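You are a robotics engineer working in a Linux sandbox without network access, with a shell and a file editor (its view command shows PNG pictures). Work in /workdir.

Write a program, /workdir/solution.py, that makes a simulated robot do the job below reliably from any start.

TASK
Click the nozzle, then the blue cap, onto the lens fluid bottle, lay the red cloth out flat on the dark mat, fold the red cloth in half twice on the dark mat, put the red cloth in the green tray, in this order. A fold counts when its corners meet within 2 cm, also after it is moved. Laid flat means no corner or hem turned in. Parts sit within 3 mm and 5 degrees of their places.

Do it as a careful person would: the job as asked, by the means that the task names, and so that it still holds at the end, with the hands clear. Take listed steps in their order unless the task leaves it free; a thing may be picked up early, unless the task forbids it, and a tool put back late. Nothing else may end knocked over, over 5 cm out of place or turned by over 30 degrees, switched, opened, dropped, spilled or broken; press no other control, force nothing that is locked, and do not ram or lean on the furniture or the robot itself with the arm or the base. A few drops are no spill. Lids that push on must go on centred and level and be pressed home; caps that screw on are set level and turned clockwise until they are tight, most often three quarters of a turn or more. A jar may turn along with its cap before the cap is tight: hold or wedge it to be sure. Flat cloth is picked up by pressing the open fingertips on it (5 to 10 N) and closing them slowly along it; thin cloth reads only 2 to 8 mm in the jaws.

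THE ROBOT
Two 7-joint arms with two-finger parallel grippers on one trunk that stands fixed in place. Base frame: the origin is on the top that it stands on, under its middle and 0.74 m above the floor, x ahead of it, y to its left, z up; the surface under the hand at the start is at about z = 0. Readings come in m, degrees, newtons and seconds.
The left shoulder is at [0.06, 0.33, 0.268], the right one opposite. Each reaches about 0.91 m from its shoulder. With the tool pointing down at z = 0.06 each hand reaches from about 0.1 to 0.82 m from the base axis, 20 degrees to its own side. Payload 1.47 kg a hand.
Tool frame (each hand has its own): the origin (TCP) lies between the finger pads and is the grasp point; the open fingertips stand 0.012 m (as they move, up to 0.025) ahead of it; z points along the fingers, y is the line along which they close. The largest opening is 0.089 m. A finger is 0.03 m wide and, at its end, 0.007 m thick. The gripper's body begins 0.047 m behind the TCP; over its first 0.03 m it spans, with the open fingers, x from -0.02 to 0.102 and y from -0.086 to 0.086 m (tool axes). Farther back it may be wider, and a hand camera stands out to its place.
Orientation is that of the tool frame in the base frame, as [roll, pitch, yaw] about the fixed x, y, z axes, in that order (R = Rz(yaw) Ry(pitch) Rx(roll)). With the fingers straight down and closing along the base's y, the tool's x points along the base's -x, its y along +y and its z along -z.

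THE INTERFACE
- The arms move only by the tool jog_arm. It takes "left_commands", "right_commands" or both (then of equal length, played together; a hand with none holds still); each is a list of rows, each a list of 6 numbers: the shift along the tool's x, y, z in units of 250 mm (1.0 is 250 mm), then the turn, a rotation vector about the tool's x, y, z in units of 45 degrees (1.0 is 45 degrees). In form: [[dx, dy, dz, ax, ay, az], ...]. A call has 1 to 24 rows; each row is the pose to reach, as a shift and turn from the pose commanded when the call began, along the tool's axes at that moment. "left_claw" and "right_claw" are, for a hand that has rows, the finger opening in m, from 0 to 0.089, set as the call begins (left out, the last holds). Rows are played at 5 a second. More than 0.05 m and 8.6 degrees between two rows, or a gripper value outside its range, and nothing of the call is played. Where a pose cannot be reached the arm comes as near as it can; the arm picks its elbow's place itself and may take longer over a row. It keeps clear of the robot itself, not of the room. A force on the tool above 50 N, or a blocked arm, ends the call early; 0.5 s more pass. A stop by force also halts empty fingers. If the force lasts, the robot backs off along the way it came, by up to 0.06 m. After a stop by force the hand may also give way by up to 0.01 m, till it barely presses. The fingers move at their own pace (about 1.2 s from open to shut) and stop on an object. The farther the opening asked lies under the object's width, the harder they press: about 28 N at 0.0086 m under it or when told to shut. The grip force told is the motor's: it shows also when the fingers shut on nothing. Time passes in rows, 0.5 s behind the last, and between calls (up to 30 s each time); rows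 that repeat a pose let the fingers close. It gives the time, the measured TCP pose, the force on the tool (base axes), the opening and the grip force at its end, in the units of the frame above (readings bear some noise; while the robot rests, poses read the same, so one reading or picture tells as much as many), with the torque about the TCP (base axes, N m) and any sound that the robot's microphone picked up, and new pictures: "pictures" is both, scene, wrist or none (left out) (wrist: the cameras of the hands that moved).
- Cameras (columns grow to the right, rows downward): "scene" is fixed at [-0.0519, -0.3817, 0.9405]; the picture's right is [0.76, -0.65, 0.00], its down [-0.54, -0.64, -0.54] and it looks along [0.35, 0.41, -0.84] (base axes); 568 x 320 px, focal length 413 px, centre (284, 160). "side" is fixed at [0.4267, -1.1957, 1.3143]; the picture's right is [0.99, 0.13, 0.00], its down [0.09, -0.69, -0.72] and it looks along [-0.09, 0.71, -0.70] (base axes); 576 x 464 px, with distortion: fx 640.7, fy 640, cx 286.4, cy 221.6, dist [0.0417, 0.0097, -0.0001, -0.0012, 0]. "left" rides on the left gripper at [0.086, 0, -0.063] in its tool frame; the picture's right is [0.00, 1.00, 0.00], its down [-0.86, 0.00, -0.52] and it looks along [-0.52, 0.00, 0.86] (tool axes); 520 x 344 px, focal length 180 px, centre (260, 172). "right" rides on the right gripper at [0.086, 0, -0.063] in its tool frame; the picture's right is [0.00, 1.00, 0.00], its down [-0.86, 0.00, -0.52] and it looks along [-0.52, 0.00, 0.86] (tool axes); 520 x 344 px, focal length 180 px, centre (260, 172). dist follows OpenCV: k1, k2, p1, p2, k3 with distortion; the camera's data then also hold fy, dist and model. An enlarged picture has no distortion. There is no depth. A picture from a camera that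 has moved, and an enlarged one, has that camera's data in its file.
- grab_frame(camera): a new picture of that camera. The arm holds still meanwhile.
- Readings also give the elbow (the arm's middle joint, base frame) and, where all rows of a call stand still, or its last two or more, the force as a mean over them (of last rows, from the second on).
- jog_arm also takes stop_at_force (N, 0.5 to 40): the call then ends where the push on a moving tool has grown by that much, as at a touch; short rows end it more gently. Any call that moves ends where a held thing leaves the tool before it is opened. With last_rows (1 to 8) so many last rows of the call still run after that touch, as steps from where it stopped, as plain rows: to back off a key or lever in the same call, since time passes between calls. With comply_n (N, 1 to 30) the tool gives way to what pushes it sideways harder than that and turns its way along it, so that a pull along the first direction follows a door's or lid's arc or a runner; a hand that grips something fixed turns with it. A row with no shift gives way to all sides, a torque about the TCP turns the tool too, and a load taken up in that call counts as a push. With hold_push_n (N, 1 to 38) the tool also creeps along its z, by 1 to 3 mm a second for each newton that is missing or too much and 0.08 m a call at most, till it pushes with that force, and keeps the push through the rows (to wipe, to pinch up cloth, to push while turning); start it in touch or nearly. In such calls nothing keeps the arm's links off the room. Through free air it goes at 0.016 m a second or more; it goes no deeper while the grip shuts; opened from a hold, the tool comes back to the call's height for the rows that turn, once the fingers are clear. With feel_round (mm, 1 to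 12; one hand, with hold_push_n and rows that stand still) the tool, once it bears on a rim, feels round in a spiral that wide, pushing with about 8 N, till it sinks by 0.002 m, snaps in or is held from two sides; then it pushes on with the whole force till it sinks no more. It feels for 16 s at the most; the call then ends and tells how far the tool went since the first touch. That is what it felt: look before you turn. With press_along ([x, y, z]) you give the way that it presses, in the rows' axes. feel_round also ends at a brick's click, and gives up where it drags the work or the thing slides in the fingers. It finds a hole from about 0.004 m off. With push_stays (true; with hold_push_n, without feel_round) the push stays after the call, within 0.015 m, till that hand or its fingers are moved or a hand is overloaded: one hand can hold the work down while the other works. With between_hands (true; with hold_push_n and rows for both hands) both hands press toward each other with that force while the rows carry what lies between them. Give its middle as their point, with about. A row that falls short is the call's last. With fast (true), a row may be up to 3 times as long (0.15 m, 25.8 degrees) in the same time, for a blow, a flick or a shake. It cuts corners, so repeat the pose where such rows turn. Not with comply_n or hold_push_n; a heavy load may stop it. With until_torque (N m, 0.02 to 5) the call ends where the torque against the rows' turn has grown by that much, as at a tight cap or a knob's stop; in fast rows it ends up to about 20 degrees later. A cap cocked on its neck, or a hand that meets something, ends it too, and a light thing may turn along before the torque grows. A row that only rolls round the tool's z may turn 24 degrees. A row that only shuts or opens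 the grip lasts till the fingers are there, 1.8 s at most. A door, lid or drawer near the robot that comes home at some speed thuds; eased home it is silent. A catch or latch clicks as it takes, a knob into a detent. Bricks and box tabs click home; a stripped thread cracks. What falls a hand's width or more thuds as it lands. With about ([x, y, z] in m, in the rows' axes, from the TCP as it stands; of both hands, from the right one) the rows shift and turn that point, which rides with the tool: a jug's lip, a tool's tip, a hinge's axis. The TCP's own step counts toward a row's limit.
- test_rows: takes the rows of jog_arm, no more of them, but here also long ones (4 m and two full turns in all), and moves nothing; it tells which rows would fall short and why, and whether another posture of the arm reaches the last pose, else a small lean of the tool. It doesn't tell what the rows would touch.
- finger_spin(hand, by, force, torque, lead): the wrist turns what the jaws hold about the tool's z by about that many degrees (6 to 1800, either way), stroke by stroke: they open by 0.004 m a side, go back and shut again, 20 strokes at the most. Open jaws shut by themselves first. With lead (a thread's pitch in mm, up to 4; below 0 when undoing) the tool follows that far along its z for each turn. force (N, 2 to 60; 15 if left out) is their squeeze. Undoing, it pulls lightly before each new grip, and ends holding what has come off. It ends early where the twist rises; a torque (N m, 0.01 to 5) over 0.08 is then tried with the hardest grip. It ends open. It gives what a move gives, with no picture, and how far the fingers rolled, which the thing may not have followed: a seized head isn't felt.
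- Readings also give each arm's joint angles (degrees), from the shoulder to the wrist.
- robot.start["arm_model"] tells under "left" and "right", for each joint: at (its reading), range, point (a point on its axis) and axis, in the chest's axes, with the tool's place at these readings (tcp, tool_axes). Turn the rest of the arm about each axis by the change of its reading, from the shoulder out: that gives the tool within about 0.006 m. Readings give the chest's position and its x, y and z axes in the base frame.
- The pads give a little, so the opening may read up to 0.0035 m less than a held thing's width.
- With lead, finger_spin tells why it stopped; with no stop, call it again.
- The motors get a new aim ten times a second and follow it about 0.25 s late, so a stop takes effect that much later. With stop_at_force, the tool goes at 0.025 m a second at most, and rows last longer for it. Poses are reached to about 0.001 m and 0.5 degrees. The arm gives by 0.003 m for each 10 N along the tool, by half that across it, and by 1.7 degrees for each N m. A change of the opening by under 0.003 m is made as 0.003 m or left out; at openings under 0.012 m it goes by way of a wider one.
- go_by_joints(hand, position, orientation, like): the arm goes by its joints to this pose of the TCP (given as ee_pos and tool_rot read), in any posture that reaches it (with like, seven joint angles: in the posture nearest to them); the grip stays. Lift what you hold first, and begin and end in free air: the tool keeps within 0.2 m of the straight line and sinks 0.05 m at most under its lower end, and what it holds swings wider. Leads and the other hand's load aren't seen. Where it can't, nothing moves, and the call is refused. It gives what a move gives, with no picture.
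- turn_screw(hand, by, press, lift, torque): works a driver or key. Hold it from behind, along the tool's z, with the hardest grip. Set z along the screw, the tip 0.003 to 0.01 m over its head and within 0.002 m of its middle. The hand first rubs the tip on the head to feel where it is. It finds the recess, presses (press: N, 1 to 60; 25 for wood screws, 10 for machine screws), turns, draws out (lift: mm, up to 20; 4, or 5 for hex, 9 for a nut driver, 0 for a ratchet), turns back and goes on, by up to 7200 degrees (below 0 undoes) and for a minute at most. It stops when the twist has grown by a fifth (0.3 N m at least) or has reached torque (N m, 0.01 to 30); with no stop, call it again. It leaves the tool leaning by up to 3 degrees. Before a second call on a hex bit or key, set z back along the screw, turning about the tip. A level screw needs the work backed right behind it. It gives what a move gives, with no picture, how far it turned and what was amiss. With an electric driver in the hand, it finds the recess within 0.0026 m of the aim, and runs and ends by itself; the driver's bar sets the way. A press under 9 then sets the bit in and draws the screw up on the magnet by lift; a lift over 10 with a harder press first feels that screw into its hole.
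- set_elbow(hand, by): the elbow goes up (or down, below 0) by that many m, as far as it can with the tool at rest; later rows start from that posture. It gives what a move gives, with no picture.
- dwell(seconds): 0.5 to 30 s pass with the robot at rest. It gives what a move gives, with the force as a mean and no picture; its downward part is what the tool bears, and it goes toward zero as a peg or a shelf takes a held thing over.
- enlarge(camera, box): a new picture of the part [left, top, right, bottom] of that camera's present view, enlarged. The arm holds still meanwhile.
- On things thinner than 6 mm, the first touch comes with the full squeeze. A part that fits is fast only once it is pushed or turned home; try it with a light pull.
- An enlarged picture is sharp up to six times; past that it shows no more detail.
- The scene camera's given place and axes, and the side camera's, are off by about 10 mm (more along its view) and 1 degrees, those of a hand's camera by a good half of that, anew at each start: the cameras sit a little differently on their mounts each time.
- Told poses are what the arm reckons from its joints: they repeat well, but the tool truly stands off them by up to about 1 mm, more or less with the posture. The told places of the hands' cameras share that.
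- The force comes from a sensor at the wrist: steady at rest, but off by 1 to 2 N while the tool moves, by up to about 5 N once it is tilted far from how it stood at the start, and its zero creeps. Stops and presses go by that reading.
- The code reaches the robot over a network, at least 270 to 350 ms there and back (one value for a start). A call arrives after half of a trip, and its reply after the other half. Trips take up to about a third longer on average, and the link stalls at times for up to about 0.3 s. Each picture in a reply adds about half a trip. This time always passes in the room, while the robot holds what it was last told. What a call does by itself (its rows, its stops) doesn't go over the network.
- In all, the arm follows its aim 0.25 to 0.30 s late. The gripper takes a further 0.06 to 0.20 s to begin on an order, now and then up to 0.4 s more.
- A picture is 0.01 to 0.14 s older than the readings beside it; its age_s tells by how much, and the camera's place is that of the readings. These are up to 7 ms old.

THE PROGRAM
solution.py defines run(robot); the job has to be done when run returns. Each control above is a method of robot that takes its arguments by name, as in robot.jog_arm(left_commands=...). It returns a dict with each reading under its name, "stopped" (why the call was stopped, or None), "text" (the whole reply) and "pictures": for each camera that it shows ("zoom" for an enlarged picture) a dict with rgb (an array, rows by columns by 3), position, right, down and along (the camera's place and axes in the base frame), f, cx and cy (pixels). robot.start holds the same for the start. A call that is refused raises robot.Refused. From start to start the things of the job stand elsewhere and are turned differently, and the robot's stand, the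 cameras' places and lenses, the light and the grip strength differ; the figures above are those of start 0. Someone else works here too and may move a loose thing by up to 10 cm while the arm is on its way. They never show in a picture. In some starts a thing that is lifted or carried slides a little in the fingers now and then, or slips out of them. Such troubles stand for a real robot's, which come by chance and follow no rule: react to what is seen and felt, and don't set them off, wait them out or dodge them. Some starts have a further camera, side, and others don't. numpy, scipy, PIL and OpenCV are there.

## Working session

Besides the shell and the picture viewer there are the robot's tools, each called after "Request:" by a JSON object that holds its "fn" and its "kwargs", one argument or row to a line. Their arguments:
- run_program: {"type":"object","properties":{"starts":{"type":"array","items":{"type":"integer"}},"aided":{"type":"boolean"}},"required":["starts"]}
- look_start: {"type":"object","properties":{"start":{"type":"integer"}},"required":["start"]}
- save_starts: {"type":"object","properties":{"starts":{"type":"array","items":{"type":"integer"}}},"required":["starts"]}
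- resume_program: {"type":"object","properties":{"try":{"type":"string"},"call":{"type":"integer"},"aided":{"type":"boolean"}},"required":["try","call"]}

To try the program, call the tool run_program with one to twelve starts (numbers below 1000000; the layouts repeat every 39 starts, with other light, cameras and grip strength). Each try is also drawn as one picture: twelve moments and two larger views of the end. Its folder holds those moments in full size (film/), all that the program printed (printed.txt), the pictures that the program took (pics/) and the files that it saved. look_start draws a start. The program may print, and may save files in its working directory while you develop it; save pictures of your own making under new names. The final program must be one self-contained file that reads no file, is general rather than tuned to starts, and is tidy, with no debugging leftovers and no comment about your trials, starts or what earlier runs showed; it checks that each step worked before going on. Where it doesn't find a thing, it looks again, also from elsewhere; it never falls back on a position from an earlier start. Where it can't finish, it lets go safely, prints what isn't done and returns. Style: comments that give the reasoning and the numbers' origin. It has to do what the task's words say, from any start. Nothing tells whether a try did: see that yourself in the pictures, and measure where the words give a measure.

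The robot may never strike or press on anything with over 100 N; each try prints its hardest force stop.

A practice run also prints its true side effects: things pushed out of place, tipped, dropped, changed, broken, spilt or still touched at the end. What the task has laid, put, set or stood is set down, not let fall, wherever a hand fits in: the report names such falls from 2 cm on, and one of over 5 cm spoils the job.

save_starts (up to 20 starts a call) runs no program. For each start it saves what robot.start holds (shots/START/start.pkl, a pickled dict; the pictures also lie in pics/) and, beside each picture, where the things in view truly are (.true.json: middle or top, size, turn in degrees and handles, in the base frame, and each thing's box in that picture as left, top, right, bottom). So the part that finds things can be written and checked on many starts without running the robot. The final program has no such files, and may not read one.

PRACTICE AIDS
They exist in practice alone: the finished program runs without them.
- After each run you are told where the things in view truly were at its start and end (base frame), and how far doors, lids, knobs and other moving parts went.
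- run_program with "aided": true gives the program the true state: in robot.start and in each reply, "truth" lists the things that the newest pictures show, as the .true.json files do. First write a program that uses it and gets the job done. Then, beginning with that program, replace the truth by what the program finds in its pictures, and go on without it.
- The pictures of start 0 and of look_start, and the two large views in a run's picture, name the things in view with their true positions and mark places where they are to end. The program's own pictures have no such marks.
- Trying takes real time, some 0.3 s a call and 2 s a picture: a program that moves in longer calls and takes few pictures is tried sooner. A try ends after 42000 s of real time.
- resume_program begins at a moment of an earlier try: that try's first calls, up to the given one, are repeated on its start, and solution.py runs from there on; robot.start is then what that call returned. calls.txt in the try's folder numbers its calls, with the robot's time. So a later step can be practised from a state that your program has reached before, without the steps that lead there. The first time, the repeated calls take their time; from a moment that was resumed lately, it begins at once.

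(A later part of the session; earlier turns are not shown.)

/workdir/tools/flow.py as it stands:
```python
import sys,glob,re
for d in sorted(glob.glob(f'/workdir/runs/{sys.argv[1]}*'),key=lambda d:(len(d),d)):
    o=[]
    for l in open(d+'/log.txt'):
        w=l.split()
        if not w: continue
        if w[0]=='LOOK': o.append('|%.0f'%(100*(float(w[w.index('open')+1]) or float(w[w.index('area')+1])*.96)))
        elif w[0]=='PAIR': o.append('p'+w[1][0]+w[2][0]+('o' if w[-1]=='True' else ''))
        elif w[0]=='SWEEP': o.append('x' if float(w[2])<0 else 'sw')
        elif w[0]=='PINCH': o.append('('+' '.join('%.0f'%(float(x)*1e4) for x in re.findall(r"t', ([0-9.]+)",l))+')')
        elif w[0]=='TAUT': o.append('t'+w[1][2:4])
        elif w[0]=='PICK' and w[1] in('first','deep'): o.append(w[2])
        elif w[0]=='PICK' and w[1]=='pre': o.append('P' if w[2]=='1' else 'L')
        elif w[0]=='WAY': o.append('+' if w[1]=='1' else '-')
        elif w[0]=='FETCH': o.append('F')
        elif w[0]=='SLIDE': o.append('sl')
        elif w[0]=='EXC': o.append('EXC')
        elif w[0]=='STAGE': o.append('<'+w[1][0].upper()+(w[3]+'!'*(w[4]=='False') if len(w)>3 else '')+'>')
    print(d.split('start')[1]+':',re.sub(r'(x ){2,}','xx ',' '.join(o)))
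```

```bash
cd /workdir && for f in r22 r23 r25 r26 r27 res2; do echo "#### $f"; cat dev/$f.py; done
```

```text
#### r22
TRIALS='ABCE'
AGAIN_UNTIL=900; UNTIL=1150
#### r23
RESUME='051_start10'
def shot(w,tag,hand,pts=None):
    b=w.bench; pic=b.picture(hand); z=pic if pts is None else b.close_up(hand,pic,pts,0); PEEK[0]+=1; cv2.imwrite(f'p_{PEEK[0]:03d}_{tag}.jpg',z.rgb[:,:,::-1])
    DATA.append(dict(tag='shot_'+tag,n=PEEK[0],pic=z.data,mount=b.mounts[hand],truth=b.robot.truth.get('red cloth'),aim={k:(p.p,p.yaw,p.lean) for k,p in b.aim.items()}))
def fixed(w,tag,P,cam='scene',zoom=3):
    b=w.bench
    if cam not in b.robot.start['pictures'] and cam!='scene': return
    pic=snap(b,cam,P,zoom); PEEK[0]+=1; cv2.imwrite(f'p_{PEEK[0]:03d}_{tag}.jpg',pic['rgb'][:,:,::-1])
def where(w,tag,A,way):
    b=w.bench; b.note(b.robot.grab_frame(camera='scene')); C=np.array(b.robot.truth['red cloth']['own_corners'])[ORDER[0]]; P=(C-A)*1000
    LOG('WH',tag,'w',(P[:,:2]@way).round().astype(int).tolist(),'n',(P[:,:2]@-left_of(way)).round().astype(int).tolist(),'z',P[:,2].round().astype(int).tolist(),'spread',round(1000*spread_of(C)))
def box_at(p,r): return p+np.array(list(itertools.product((-r,r),repeat=3)))
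def experiment(fo,closed,s):
    b=fo.bench; shape=fo.view(tag='strip'); hem,edge=fo.strip_line(shape,closed); across=unit(edge-hem)
    C=shape.C[:,:2]-edge; e=-left_of(across); ORDER[0]=sorted(range(4),key=lambda k:(C[k]@e<0,(shape.C[k,2] if C[k]@e<0 else -shape.C[k,2]))); ORDER[1]=2
    H={'right':astride('right',edge-across*(s['ov']-0.015),azimuth(across))}
    fo.hover(H); fo.set_on(H,RIDGE); fo.raise_ridge(H,7,3); fo.shut(H)
    ridge=s.get('ridge',100); w=heading(ridge); top=Pose((0.40,b.room.mat.middle[1]-0.12),0.37,ridge); A=top.p-(0,0,FINGERTIP)
    b.move({'right':[b.aim['right'].but(z=0.25,lean=(0,0)),top]},speed=0.12,rest=3); where(fo,'cone',A,w)
    E=A-(0,0,0.133); beta=s.get('beta',80)
    wait=Pose(E[:2]+w*0.16,E[2]+0.03,ridge,-w*beta)
    b.go('left',Pose(wait.xy+w*0.08,0.28,ridge)); b.move({'left':wait},rest=1); LOG('MARGIN',b.room.margin(b.aim))
    shot(fo,'above','right',box_at(E,0.06)); shot(fo,'front','left',box_at(E+(0,0,0.02),0.09)); fixed(fo,'scene',E)
    if s.get('side'):
        for d in (-80,80):
            b.move({'right':top.but(yaw=ridge+d)},rest=3); shot(fo,'side','left',box_at(E+(0,0,0.02),0.09))
        b.move({'right':top},rest=3)
    catch=Pose(E[:2]+w*(0.007+s['du']),E[2]+s['dz'],ridge,-w*beta)
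    b.move({'left':catch},speed=0.1,rest=1); shot(fo,'at','right',box_at(E,0.06))
    b.stay(['left'],claw=0.0); b.stay(['left'],2); LOG('CAUGHT',b.opening('left'),b.opening('right'),b.room.margin(b.aim)); where(fo,'caught',A,w); shot(fo,'caught','right',box_at(E,0.06))
    rel=catch.p-A; r0=np.array([rel[:2]@w,rel[2]]); steps=[]
    for t in np.linspace(0,1,7)[1:]:
        a=np.radians(90*t); q=np.array([r0[0]*np.cos(a)-r0[1]*np.sin(a),r0[0]*np.sin(a)+r0[1]*np.cos(a)]); z=A[2]-0.10*t
        steps.append({'right':tipped(top,w*s['leanH']*t,z),'left':Pose(A[:2]+w*q[0],z+q[1],ridge,-w*beta*(1-t))})
    LOG('MARGINS',[round(1000*b.room.margin(st)) for st in steps])
    b.move({h:[st[h] for st in steps] for h in HANDS},speed=0.1,turn=30,rest=4); A=A-(0,0,0.10)
    where(fo,'level',A,w); fixed(fo,'scene',A+(0,0.06,-0.07)); shot(fo,'level','left',box_at(A+(*w*0.1,-0.08),0.07))
    end=np.array([0.47,b.room.mat.middle[1]-0.05]); fo.trail=[]
    fo.lay_fold(steps[-1],ridge,end,0.012,s.get('tilt',35))
    shape=fo.view(tag='packet'); result(fo,shape,'packet')
#### r25
BARE=()
def corners(b): b.note(b.robot.grab_frame(camera='scene')); return np.array(b.robot.truth['red cloth']['own_corners'])[ORDER[0]]
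def one_try(fo,poses,op,push,steps=3):
    b=fo.bench; e=heading(bearing(poses)-90); C0=corners(b)
    for h in HANDS: b.touch(h,poses[h])
    b.stay(HANDS,3,hold_push_n=push); fo.draw_in(poses,push,steps,op); b.stay(HANDS,claw=0.0)
    b.move({h:p.but(z=0.045) for h,p in poses.items()},speed=0.1,rest=1); C=corners(b); w=[b.opening(h) for h in HANDS]
    d=((C-C0)[:,:2]@e*1000*np.array([-1,-1,1,1])).round().astype(int).tolist(); o=(C0[:,:2]@e*1000)
    LOG('TRY op %.0f push %.0f w %.0f %.0f g %.0f'%(op*1000,push,w[0]*1e4,w[1]*1e4,b.reading['right_grasp_force']),'drawn',d,'before %.0f %.0f'%(o[1]-o[0],o[3]-o[2]),'mid %.1f %.1f'%(((C0[0,:2]+C0[3,:2])/2-poses['right'].xy)@e*1000,((C0[1,:2]+C0[2,:2])/2-poses['right'].xy)@e*1000))
    return w
def let_out(fo,poses,op):
    b=fo.bench
    b.move({h:p.but(z=FINGERTIP+0.006) for h,p in poses.items()},speed=0.1); b.stay(HANDS,2,hold_push_n=5)
    b.stay(HANDS,4,hold_push_n=5,claw=0.047); b.move({h:p.but(z=0.04) for h,p in poses.items()},speed=0.1); b.stay(HANDS,2,claw=op)
def wh(fo,tag,front):
    C=corners(fo.bench); P=(C-C[0])*1000
    LOG('WH',tag,'long',(P[1:,:2]@-front).round().astype(int).tolist(),'u',(P[1:,:2]@-left_of(front)).round().astype(int).tolist(),'z',(C[:,2]*1000).round().astype(int).tolist(),'spread',round(1000*spread_of(C)))
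def jog(fo,shape,back,side,gapped,op=0.06,z=0.0):
    """back: direction from the open edge to the closed one; side: toward the corners along the edge"""
    b=fo.bench; L=shape.line; k=fo.closed_side(shape,back); a,c=shape.lane(k,0.5); back=unit(c-a); side=left_of(back)*np.sign(left_of(back)@side)
    s0=(shape.corners@side).max()-0.016-op/2; near=np.abs(L@side-s0)<op/2+0.01; hi,lo=(L[near]@back).max(),(L[near]@back).min()
    far='left' if back[1]>0 else 'right'; push=OTHER[far]; best=[]
    for lean in (2,6,10,14):
        P={far:astride(far,side*s0+back*(hi+0.017),azimuth(back),-back*lean*(far=='left')),push:astride(push,side*s0+back*(hi-gapped-0.015),azimuth(-back),back*lean*(push=='left'))}
        best.append((min(fo.grip_room(P),0.008)-lean/4000,P))
    room,P=max(best,key=lambda o:o[0]); start={far:P[far].but(xy=P[far].xy+back*0.004),push:P[push].but(xy=P[push].xy-back*(hi-gapped-lo+0.007))}
    LOG('WH jog room %.3f length %.0f'%(room,1000*(hi-lo))); mark(fo,[p.xy for p in start.values()],'jog')
    fo.hover(start); fo.set_on(start,op,0.004)
    b.move({h:P[h].but(z=b.aim[h].z+z) for h in HANDS},speed=0.03,rest=2); wh(fo,'pushed',fo.front); fixed(fo,'pushed',np.array([*shape.middle,0]),zoom=3); peek(fo,'pushed',push)
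    b.move({h:start[h].but(z=b.aim[h].z+0.002) for h in HANDS},speed=0.05); fo.withdraw(HANDS); wh(fo,'after',fo.front)
def experiment(fo,closed,s):
    b=fo.bench; shape=fo.view(tag='strip'); V.now['bare']=(0,0,0.028)
    room,poses=fo.strip_grips(shape,closed,s.get('ov',0.028)); plan=next(filter(None,(fo.plan_packet(poses,t) for t in (40,25,15,0))),None)
    ORDER[2]=sorted(range(4),key=lambda k:((shape.C[k,:2]-midpoint(poses))@heading(bearing(poses)-90)<0,shape.C[k,2])); sort_corners(fo,shape,poses)
    fo.hover(poses); b.move({h:p.but(z=0.04) for h,p in poses.items()},claw=RIDGE,rest=2)
    for k in range(s['n']):
        w=one_try(fo,poses,RIDGE,7)
        if s['lo']<=w[1]<=s['hi'] and 0.0008<w[0]<0.006: break
        let_out(fo,poses,RIDGE)
    else: return
    fo.trail=[]; fo.carry([carried(poses,midpoint(poses),0.085)],speed=0.08,rest=1); front=fo.front=fo.lay_fold(poses,*plan)
    shape=fo.view(tag='packet'); result(fo,shape,'packet'); wh(fo,'packet',front); LOG('WH call',b.robot.n)
    for kind,g in s['jogs']:
        jog(fo,shape,*((front,-left_of(front)) if kind=='e' else (left_of(front),-front)),g); shape=fo.view(tag='packet'); result(fo,shape,'packet')
#### r26
def probe(fo,shape,front,depths,hand='left',F=5):
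    b=fo.bench; k=fo.closed_side(shape,front); a,c=shape.lane(k,0.5); e=-unit(c-a); u=left_of(e); u=u*np.sign(u@-left_of(front))
    near=shape.line[(shape.line-shape.middle)@(e+u)>0.10]; tip=e*(near@e).max()+u*(near@u).max(); d=unit(e+u)
    C=corners(b); LOG('WH corners in',[(round(1000*(tip-q[:2])@e),round(1000*(tip-q[:2])@u)) for q in C])
    at=lambda c: by_fingertips(hand,tip-d*(c/1414-0.007),azimuth(d)+90).but(yaw=wrist_yaw(hand,tip,azimuth(d)+90,180))
    fo.hover({hand:at(depths[0])}); b.move({hand:at(depths[0]).but(z=0.045)},claw=0.0,rest=3); out=[]
    for c in depths:
        b.move({hand:at(c).but(z=0.04)},speed=0.08,rest=1); b.touch(hand,at(c)); b.stay([hand],4,hold_push_n=F); z=b.measured(hand).z; f=b.force(hand)[2]
        b.stay([hand],4,hold_push_n=2.5*F); out.append((c,round(z*1000,1),round(f,1),round(b.measured(hand).z*1000,1),round(b.force(hand)[2],1)))
        b.shift([hand],up=0.016,speed=0.08)
    LOG('WH probe',out); fo.withdraw([hand])
def scoop2(fo,poses,outs,op,push,thick=0.018):
    b=fo.bench; shut={h:p.but(xy=p.xy-outs*(op-0.0055)/2) for h,p in poses.items()}
    fo.hover(poses); fo.set_on(poses,op,thick); b.stay(poses,3,hold_push_n=push)
    for share in (0.33,0.67,1.0): b.move({h:p.toward(shut[h],share).but(z=b.aim[h].z) for h,p in poses.items()},rest=1,hold_push_n=push,claw=op-share*(op-0.0055))
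    fo.shut(poses); return shut
def edge_grips(fo,shape,front,depth,op,tilt=0):
    k=fo.closed_side(shape,front); ends=[]; n=shape.sides[k]
    for share in (1-0.016/n,0.016/n):
        a,c=shape.lane(k,share); ends.append(a+unit(c-a)*shape.span(a,c)[1])
    along=unit(ends[0]-ends[1]); out=-left_of(along); options=[]
    for lean,f1,f2 in np.ndindex(6,2,2):
        poses={'left':astride('left',ends[0]+out*(op/2-depth),azimuth(along)+180*f1,-along*(2+4*lean)*(n<0.2)-out*tilt),'right':astride('right',ends[1]+out*(op/2-depth),azimuth(along)+180*f2,-out*tilt)}
        room=fo.grip_room(poses); options.append((min(room,0.008)-lean/1000+f2/2000-f1/2000,room,poses))
    _,room,poses=max(options,key=lambda o:o[0]); LOG('WH edge room %.3f'%room); return poses,out
def relay(fo,shape,front,depth,op,push,tilt):
    poses,out=edge_grips(fo,shape,front,depth,op,tilt); shut=scoop2(fo,poses,out,op,push); b=fo.bench; LOG('WH relay w',b.opening('left'),b.opening('right'))
    shut={h:p.but(lean=p.lean+out*tilt) for h,p in shut.items()}
    plan=next(filter(None,(fo.plan_packet(shut,t) for t in (40,25,15,0))),None)
    fo.carry([carried(shut,midpoint(shut)-out*0.04,0.10)],speed=0.08); return fo.lay_fold(shut,*plan)
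def experiment(fo,closed,s):
    b=fo.bench; shape=fo.view(tag='strip'); V.now['bare']=(0,0,0.028)
    room,poses=fo.strip_grips(shape,closed,s.get('ov',0.028)); plan=next(filter(None,(fo.plan_packet(poses,t) for t in (40,25,15,0))),None)
    ORDER[2]=sorted(range(4),key=lambda k:((shape.C[k,:2]-midpoint(poses))@heading(bearing(poses)-90)<0,shape.C[k,2])); sort_corners(fo,shape,poses)
    fo.hover(poses); b.move({h:p.but(z=0.04) for h,p in poses.items()},claw=RIDGE,rest=2)
    for k in range(s['n']):
        w=one_try(fo,poses,RIDGE,7)
        if s['lo']<=w[1]<=s['hi'] and 0.0008<w[0]<0.006: break
        let_out(fo,poses,RIDGE)
    else: return
    fo.trail=[]; fo.carry([carried(poses,midpoint(poses),0.085)],speed=0.08,rest=1); front=fo.front=fo.lay_fold(poses,*plan)
    shape=fo.view(tag='packet'); result(fo,shape,'packet'); wh(fo,'packet',front); LOG('WH call',b.robot.n)
    probe(fo,shape,front,(-20,8,14,20,26,40,60))
    for a in s['relays']:
        front=relay(fo,shape,front,*a); shape=fo.view(tag='packet'); result(fo,shape,'packet'); wh(fo,'packet',front)
#### r27
def rehang(fo,shape,front,depth,op,push,lean,lay='A',tilt=35,shake=0):
    b=fo.bench; poses,out=edge_grips(fo,shape,left_of(front),depth,op,lean); mark(fo,[p.xy for p in poses.values()],'rehang')
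    shut=scoop2(fo,poses,out,op,push); LOG('WH rehang w',b.opening('left'),b.opening('right'))
    shut={h:p.but(lean=p.lean+out*lean) for h,p in shut.items()}; V.now['lay']=lay; ridge=bearing(shut); end=midpoint(shut)+out*0.02
    fo.carry([carried(shut,midpoint(shut)-out*0.05,0.11)],speed=0.08)
    hang,lay,brush=fo.fold_path(shut,ridge,end,0.012,tilt); LOG('WH room',[round(1000*fo.path_room([s])) for s in hang+lay+[brush]])
    fo.carry([carried(shut,midpoint(shut)-out*0.07,0.20)],speed=0.1,rest=3); offsets(fo,'up',out); fixed(fo,'up',np.array([*midpoint(b.aim),0.1]),zoom=2.5)
    for k in range(shake):
        m=midpoint(b.aim); b.play(by_hand([carried(shut,m,z) for z in (0.24,0.20,0.24,0.20,0.20,0.20)])); offsets(fo,'shaken',out)
    fo.lay_fold(carried(shut,midpoint(b.aim),0.2),ridge,end,0.012,tilt); V.now['lay']='A'
def experiment(fo,closed,s):
    b=fo.bench; shape=fo.view(tag='strip')
    room,poses=fo.strip_grips(shape,closed); plan=next(filter(None,(fo.plan_packet(poses,t) for t in (40,25,15,0))),None)
    ORDER[2]=sorted(range(4),key=lambda k:((shape.C[k,:2]-midpoint(poses))@heading(bearing(poses)-90)<0,shape.C[k,2])); sort_corners(fo,shape,poses)
    fo.hover(poses); b.move({h:p.but(z=0.04) for h,p in poses.items()},claw=RIDGE,rest=2)
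    for k in range(s['n']):
        w=one_try(fo,poses,RIDGE,7)
        if s['lo']<=w[1]<=s['hi'] and 0.0008<w[0]<0.006: break
        let_out(fo,poses,RIDGE)
    else: return
    V.now['lay']=s.get('lay','A')
    fo.trail=[]; fo.carry([carried(poses,midpoint(poses),0.085)],speed=0.08,rest=1); front=fo.front=fo.lay_fold(poses,*plan)
    shape=fo.view(tag='packet'); result(fo,shape,'packet'); wh(fo,'packet',front); LOG('WH call',b.robot.n)
    for a in s['re']:
        rehang(fo,shape,front,*a); shape=fo.view(tag='packet'); result(fo,shape,'packet'); wh(fo,'packet',front)
#### res2
import glob,os,re
def resume(robot):
    run='/workdir/runs/'+RESUME; log=open(run+'/log.txt').read()
    b=Bench(Spy(robot)); r=b.room
    l=[l for l in log.split('\n') if l.startswith('CALIB')][-1]; b.mounts=eval(l[l.index('{'):],{'array':np.array}); mid=np.array(re.findall(r'\[([^\]]*)\]',l)[0].split(),float); r.mat=Rectangle(mid,0,(.45,.5))
    l=[l for l in log.split('\n') if l.startswith('TRAY')][0]; r.tray=Rectangle(np.array(re.findall(r'\[([^\]]*)\]',l)[0].split(),float),float(l.split(']')[1].split()[0]),(.222,.222))
    b.note(b.robot.grab_frame(camera='scene')); T=b.robot.truth; s=int(run.split('start')[-1])%39
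    for f in glob.glob(f'/workdir/shots/{s}/pics/*.true.json'):
        for q in json.load(open(f))['things']: T.setdefault(q['name'],q)
    r.things['bottle']=np.array(T['lens fluid bottle']['centre'][:2]); r.things['cloth']=np.array(T['red cloth']['centre'][:2])
    b.parking['left']=Pose((0.26,max(0.48,mid[1]+0.36)),0.28,10); V.seed=0
    f=[l for l in log.split('\n') if l.startswith('FOLD1')]
    return b,heading(float(f[0].split()[1])-90)
def pop():
    L=[l for l in open('/workdir/queue.txt') if l.strip()]; open('/workdir/queue.txt','w').writelines(L[1:]); return eval('dict(%s)'%L[0]),L[0].strip()
def run(robot):
    b,closed=resume(robot); spec,text=pop(); LOG('SPEC',text); print(text); fo=Folder(b)
    try: experiment(fo,closed,spec)
    except Exception: LOG("EXC", traceback.format_exc()); print("BUG")
    finish(b)
```

```bash
cd /workdir && for d in runs/05[5-9]* runs/060*; do n=$(grep -c '^TRY' $d/log.txt 2>/dev/null); if [ "$n" != 0 ]; then echo "== $d"; grep '^TRY' $d/log.txt | cut -c1-110; fi; done; echo; for d in runs/059*; do echo $d $(grep -E '^RAISE' $d/log.txt | sed -e "s/.*right', \([0-9.]*\).*/\1/" | tr '\n' ' ' | cut -c1-200); done
```

```text
== runs/057_start10
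TRY op 43 push 7 w 27 27 g 4 drawn [17, 17, 19, 16] before -7 5 mid 4.1 -1.7
== runs/058_start10
TRY op 43 push 7 w 30 19 g 28 drawn [9, 14, 19, 15] before -7 5 mid 4.0 -1.8
TRY op 43 push 7 w 23 19 g 28 drawn [12, 11, 12, 10] before -12 0 mid 5.3 -0.8
TRY op 43 push 7 w 23 42 g 7 drawn [21, 26, 16, 16] before -10 -0 mid 3.4 -1.6
== runs/060_start10
TRY op 43 push 7 w 23 19 g 28 drawn [16, 17, 19, 16] before -7 5 mid 4.1 -1.7

runs/059_start0 0.0022
runs/059_start11 0.0019
runs/059_start12
runs/059_start13
runs/059_start14 0.0019
runs/059_start16 0.0019 0.0019 0.0019 0.0031
runs/059_start17 0.002
runs/059_start20 0.0019
runs/059_start4
runs/059_start5 0.0021
runs/059_start8 0.002 0.002
runs/059_start9 0.002
```

```bash
cd /workdir && python3 tools/flow.py 059 | cut -c1-420; ls tools
```

```text
0: |31 p3h - (22 36) t24 |48 p23 + (22 22) t22 |89 sw |93 sw |94 sw |94 sw |94 p30o + (14 22) t24 |75 x sl |78 sw |78 p21 - (22 22) t27 |96 sw |98 <F> (22 22) |51 <S2> |51 p13 - (22 36) t24 |45 pN1 - (22 36) t28 |44 pNN + (29 58) t24 |45 F (25) |35 pNh + (25 29) t15 |34 pNh - (101 29) t19 |37 F (22) |34 pNN + (25 22) t19 |63 pNN + (14 25) t20 |54 pN0 - (25 22) t11 |43 F (94) |33 pNh - (14 29) t16 |43 p03 + (22 22) t2
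4: |28 p3h p3h + (25 21) t15 |43 p31 + (21 21) t33 |45 p32 - (51 25) t21 |45 F (32) |26 p2h + (21 25) t11 |36 p2h - (21 25) t18 |50 pN2 + (21 21) t20 |78 x sl |88 p12 + (21 21) t23 |95 sw |94 sw |93 sw |94 sw |94 sw |93 p12 + (21 21) t27 |92 sw |95 sw |93 sw |93 sw |90 sw |92 sw |92 p10o + (21 21) t26 |80 x sl |77 x sl |77 pNN + (25 25) t24 |71 p2h + (21 21) t13 |65 pNN + (21 15) t21 |46 F (21) |36 pNh + (21 21) t10 
5: |28 p3h + (37 21) t17 |41 p3N + (37 23) t23 |72 p32 + (21 21) t26 |95 sw |96 sw |99 <F> (21 21) |51 <S7> |51 p20 - (32 23) t24 |40 p01 + (87 32) t23 |27 pNh + (32 16) t15 |31 F (0) (37) |27 pNh - (39 21) t13 |38 p0h + (21 32) t11 |50 p01 - (21 23) t23 |92 x sl |95 sw |94 sw |95 sw |96 sw |96 sw |96 p2No + (21 21) t26 |73 sw |80 x sl |82 pN0 + (16 21) t23 |76 p03 - (16 0) (21) t22 |63 pNN + (21 0) (21) t19 |67 pNN 
8: |31 p3h + (40 0) (24) t18 |58 p32 - (20 20) t25 |95 sw |96 sw |99 <F> (20 20) |52 <S6> |52 p02 - (24 20) t24 |44 p2N - (20 20) t28 |82 p01 + (20 20) t27 |87 x sl |90 x sw |88 x sw |87 sw |85 p12 - (20 20) t27 |95 sw |96 sw |98 <F> (20 20) |51 <S4> |51 p21 - (24 36) t24 |41 p12 - (112 48) t24 |42 p2h + (20 20) t13 |49 pNN + (20 32) t22 |46 p0N - (20 20) t26 |85 sw |86 sw |88 sw |88 sw |93
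9: |32 p3h + (25 20) t18 |67 p30 + (20 20) t26 |96 sw |97 sw |98 <F> (20 20) |50 <S4> |50 p02 - (32 35) t24 |47 pNN + (32 20) t24 |53 p03 - (25 20) t24 |50 pNN + (25 65) t29 |70 p03 - (20 20) t28 |88 x sl |90 x sl |91 sw |89 sw |90 x sw |90 sw |91 pN3o + (20 20) t26 |80 x sl |81 x sl |82 x sw |88 p32 + (20 20) t26 |94 sw |95 sw |95 sw |96 p01o + (20 20) t27 |85 sw |87 sw |93 p03 - (20 20) t25 |92 sw |94
11: |31 p3h + (29 19) t20 |53 p30 + (19 19) t28 |73 p32 + (19 19) t26 |93 sw |96 sw |97 <F> (19 19) |50 <S13> |50 p01 - (19 16) t23 |77 x sl |84 p23 + (19 19) t27 |96 sw |98 sw |41 pNN + (26 32) t28 |45 F (26) |24 p0h + (38 35) t11 |26 p0h + (26 32) t10 |29 p0h - (26 19) t17 |71 p2N + (0 19) (26) t17 |68 p2N - (26 19) t23 |88 sw |91 sw |91 sw |91 x sl |91 sw |91 p01 - (19 0) (26) t26 |79 p23 + (16 19) t20 |72
12: |30 p3h + (0 21) (0) |34 p2h - (31 23) t22 |58 p3N + (23 21) t23 |81 sw |79 x sl |79 x sl |80 p3N + (52 21) t33 |46 p3h + (21 21) t13 |59 p32 + (21 21) t26 |90 x sl |91 x sl xx sw |89 xx sw |93 p21o + (21 21) t24 |79 x sl |81 sw |83 x sl |85 sw |78 sw |82 p03 - (29 21) t27 |94 x sl |96 sw |98 x sw |99 sw |97 x sw |99 p10o + (21 21) t27 |74 sw |75 sw |75 x sl |74 pNN + (23 21) t24 |81 x sl |83
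13: |31 p3h + (28 20) t20 |60 p32 - (20 20) t26 |93 sw |93 sw |93 sw |94 sw |95 sw |96 sw |94 p03o + (20 20) t23 |83 sw |84 x sl |85 pN2 - (20 20) t21 |62 pNN - (20 76) t21 |61 p23 + (20 24) t21 |68 p23 + (20 112) t25 |82 pN2 + (20 24) t24 |76 p0h + (20 20) t12 |63 p0N - (20 20) t23 |88 sw |87 sw |88 sw |95 sw |93 F (20) |38 F (20) |29 p2h + (32 20) t22 |31 pNN - (24 28) t16 |52 pN3 + (32 24) t19 |48
14: |31 p3h + (48 19) t16 |49 p32 - (19 19) t26 |94 sw |96 sw |99 <F> (19 19) |52 <S7> |52 p32 - (48 32) t24 |41 pNN + (19 24) t24 |42 p1N - (19 32) t26 |41 F (24) |32 pNh + (19 64) t18 |45 p03 - (19 32) t24 |60 p0h + (19 77) t13 |35 p0N - (24 40) t32 |48 F (19) |37 p0h - (24 19) t14 |34 p0h + (19 24) t24 |43 p0N - (19 19) t18 |69 pNN - (29 19) t23 |60 pN0 + (19 0) (19) t16 |68 p0N + (0 19) (19) t18 |79 sw |86 x sl |
16: |33 p3h + (71 25) t15 |48 p1h - (47 0) (19) t13 |54 p23 + (19 19) t26 |95 sw |96 sw |99 <F> (19 19) |52 <S5> (47 19) |51 <A7> (31 19) |49 <A6> (25 19) |48 <A7!> |48 p20 - (40 19) t24 |52 p2N + (19 19) t23 |87 sw |87 x sl |90 x sl |90 x sw |92 p23o + (19 19) t26 |82 x sl |84 sw |85 x sl |86 sw |93 sw |93 sw |93 sw |93 p32 + (19 19) t25 |92 sw sl |95
17: |30 p2h p2h - (20 20) t12 |39 p32 + (20 23) t23 |82 sw |94 sl |95 sl |96 p21 + (20 20) t28 |94 sw |97 p23 - (20 17) t23 |92 sw |94 <F> (20 20) |51 <S6> |51 p20 - (20 33) t25 |45 pN2 - (26 36) t26 |64 p0h + (20 20) t12 |86 sw |86 sw |89 sw |90 sw |89 sw |91 p03 + (23 20) t27 |90 sw |91 sw |92 sw |93 x sl |93 x sl |93 x sw |92 pN2o + (0 20) (23) t20 |64 sw |72 pN3 + (23 20) t20 |75
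20: |31 p3h + (29 19) t19 |48 p32 - (19 19) t25 |91 x sl |97 sw |95 sw |96 sw |99 p03o + (19 19) t24 |83 sw |82 x sl |84 sw |84 sw |88 pN2 + (19 17) t20 |95 sw |97 sw |99 <F> (19 19) |52 <S16> |52 p20 - (19 24) t24 |52 pNN + (24 48) t21 |46 pN0 + (29 36) t24 |43 F (77) |34 pNh + (24 31) t13 |36 pNh - (43 29) t13 |29 F (24) |31 p1N + (19 36) t21 |35 p2h - (24 0) (19) t19 |55 pNN + (19 24) t24 |62 pN2 - (19 19) t20 |63
after.py
armgap.py
c0.py
chk.py
common.py
crop.py
dry.py
f1.py
f2.py
f2b.py
ff2.py
flatfeat.py
flow.py
good.py
grid.py
grips.py
lag.py
lay.py
ld.py
mesh.py
mont.py
names.py
phase.py
pinches.py
plan.py
pre.py
prot.py
seq.py
sheet.py
steps.py
t_cal.py
t_cal2.py
t_m.py
t_mat.py
t_plan.py
tips.py
top.py
tries.py
vs.py
ways.py
wg.py
```

```bash
cd /workdir && N=24 python3 tools/seq.py 059 'v_*flat*' 200 8 4 && cp views/s.png views/a4.png; N=24 python3 tools/seq.py 059 'v_*flat*' 200 8 13 && cp views/s.png views/a13.png; cat tools/seq.py; cat tools/dry.py | head -70
```

```text
import sys,glob,cv2,os,numpy as np
# seq.py run pattern width cols [starts]: wrapped rows per start
w=int(sys.argv[3]); cols=int(sys.argv[4]); only=sys.argv[5].split(',') if len(sys.argv)>5 else None; rows=[]
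for d in sorted(glob.glob(f'/workdir/runs/{sys.argv[1]}*'),key=lambda d:(len(d),d)):
    s=d.split('start')[-1]
    if only and s not in only: continue
    r=[]
    for f in sorted(sum((glob.glob(d+'/'+p) for p in sys.argv[2].split(',')),[]),key=lambda f:(os.path.basename(f)[2:4],os.path.getmtime(f)))[:int(os.environ.get('N',99))]:
        im=cv2.imread(f); im=cv2.resize(im,(w,w*im.shape[0]//im.shape[1]),interpolation=cv2.INTER_AREA)
        cv2.putText(im,s+' '+os.path.basename(f)[2:-4],(4,14),0,0.42,(0,255,255),1); r.append(im)
    for i in range(0,len(r),cols):
        q=r[i:i+cols]; h=max(x.shape[0] for x in q); rows.append(np.hstack([np.pad(x,((0,h-x.shape[0]),(0,0),(0,0))) for x in q]))
W=max(r.shape[1] for r in rows)
cv2.imwrite('/workdir/views/s.png',np.vstack([np.pad(r,((0,0),(0,W-r.shape[1]),(0,0))) for r in rows]))
import sys,json,glob,time,os,pickle,collections
os.chdir('/tmp'); g={}; exec(open('/workdir/solution.py').read(),g); globals().update(g)
out=[]; g['LOG']=lambda *a:out.append(' '.join(map(str,a)))
for n in ('mark','offsets','sort_corners','keep','peek'): g[n]=lambda *a,**k:None
g['V'].now['bare']=(0.04,0.013,0.004)
class Dry(Bench):
    def __init__(s,start):
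        T={}
        for f in glob.glob(f'/workdir/shots/{start%39}/pics/*.true.json'):
            for t in json.load(open(f))['things']: T[t['name']]=t
        r=s.room=Room(); r.mat=Rectangle(T['dark mat']['top'][:2],0,(0.45,0.5)); r.tray=Rectangle(T['green tray']['centre'][:2],T['green tray']['yaw'],(0.222,0.222)); r.things=dict(bottle=np.array(T['lens fluid bottle']['centre'][:2]),cloth=0)
        s.parking={'left':Pose((0.26,max(0.48,r.mat.middle[1]+0.36)),0.28,10),'right':Pose((0.33,-0.27),0.30,0)}; s.aim=dict(s.parking); s.worst=1; s.reading=collections.defaultdict(float)
    def play(s,paths,claw=None,**o):
        for i in range(0,len(next(iter(paths.values()))),2):
            m=s.room.margin({**s.aim,**{h:p[i] for h,p in paths.items()}})
            if m<s.worst: s.worst=m; s.at={h:(p[i].p.round(2),round(p[i].yaw)) for h,p in paths.items()}
        for h,p in paths.items(): s.aim[h]=p[-1]
        return True
    def go(s,h,p): s.aim[h]=p; return True
    def can_go(s,g): return True
    def touch(s,h,p,t=0): s.aim[h]=p
    def opening(s,h): return 0.003
if __name__=='__main__':
  for f in sorted(glob.glob('/workdir/runs/%s*/data.pkl'%sys.argv[1])):
    st=int(f.split('start')[1].split('/')[0]); row=[]
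    for d in pickle.load(open(f,'rb')):
        if 'mid' not in d: continue
        b=Dry(st); sh=find_cloth(Picture(d['pic'],d['mount']),b.room.mat,d['mid'],0.26); C=np.array(d['truth']['own_corners'])
        for t in sh.tips: q=np.linalg.norm(C[:,:2]-t.xy,axis=1); t.k=int(np.argmin(q)) if q.min()<0.011 else None
        b=Dry(st); fl=Flattener(b); fo=Folder(b); out.clear(); V.now['stand']=True; t0=time.time()
        fo.view=lambda tag:sh
        if d['tag']=='strip': r=('F2' if fo.fold_again(sh,heading(35)) is not None else 'noF2')
        elif d['tag']=='packet': r=('T'+[l for l in out if l.startswith('CARRY')][0][10:] if fo.to_tray(sh,heading(-60)) is not None else 'noT')
        elif d['tag']=='flat':
            it=iter([sh]); fl.view=lambda tag:next(it)
            try: fl.lay_flat(); r='F1' if fo.fold_once(sh) is not None else 'noF1'
            except StopIteration:
                p=[l for l in out if l.startswith(('PAIR','SWEEP','SLIDE'))]; r=('sw'+'x'*(len(p)-1) if p[-1].startswith('SW') else 'SLIDE' if p[-1].startswith('SL') else 'p'+''.join(x[0] for x in p[-1].split()[1:3])+('o' if 'True' in p[-1] else '')) if p else 'fetch'
        else: continue
        if len(row)>15 and r[0] in 'ps': continue
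        row.append('%.2f:%s%s%s'%(d['truth']['lies_open'],r,'{%d}'%(time.time()-t0) if time.time()-t0>4 else '','(%d)'%(b.worst*1000) if b.worst<-0.005 else ''))
        if b.worst<-0.008 and len(sys.argv)>2: print('    ',row[-1],b.at)
    print(st,*row)
```

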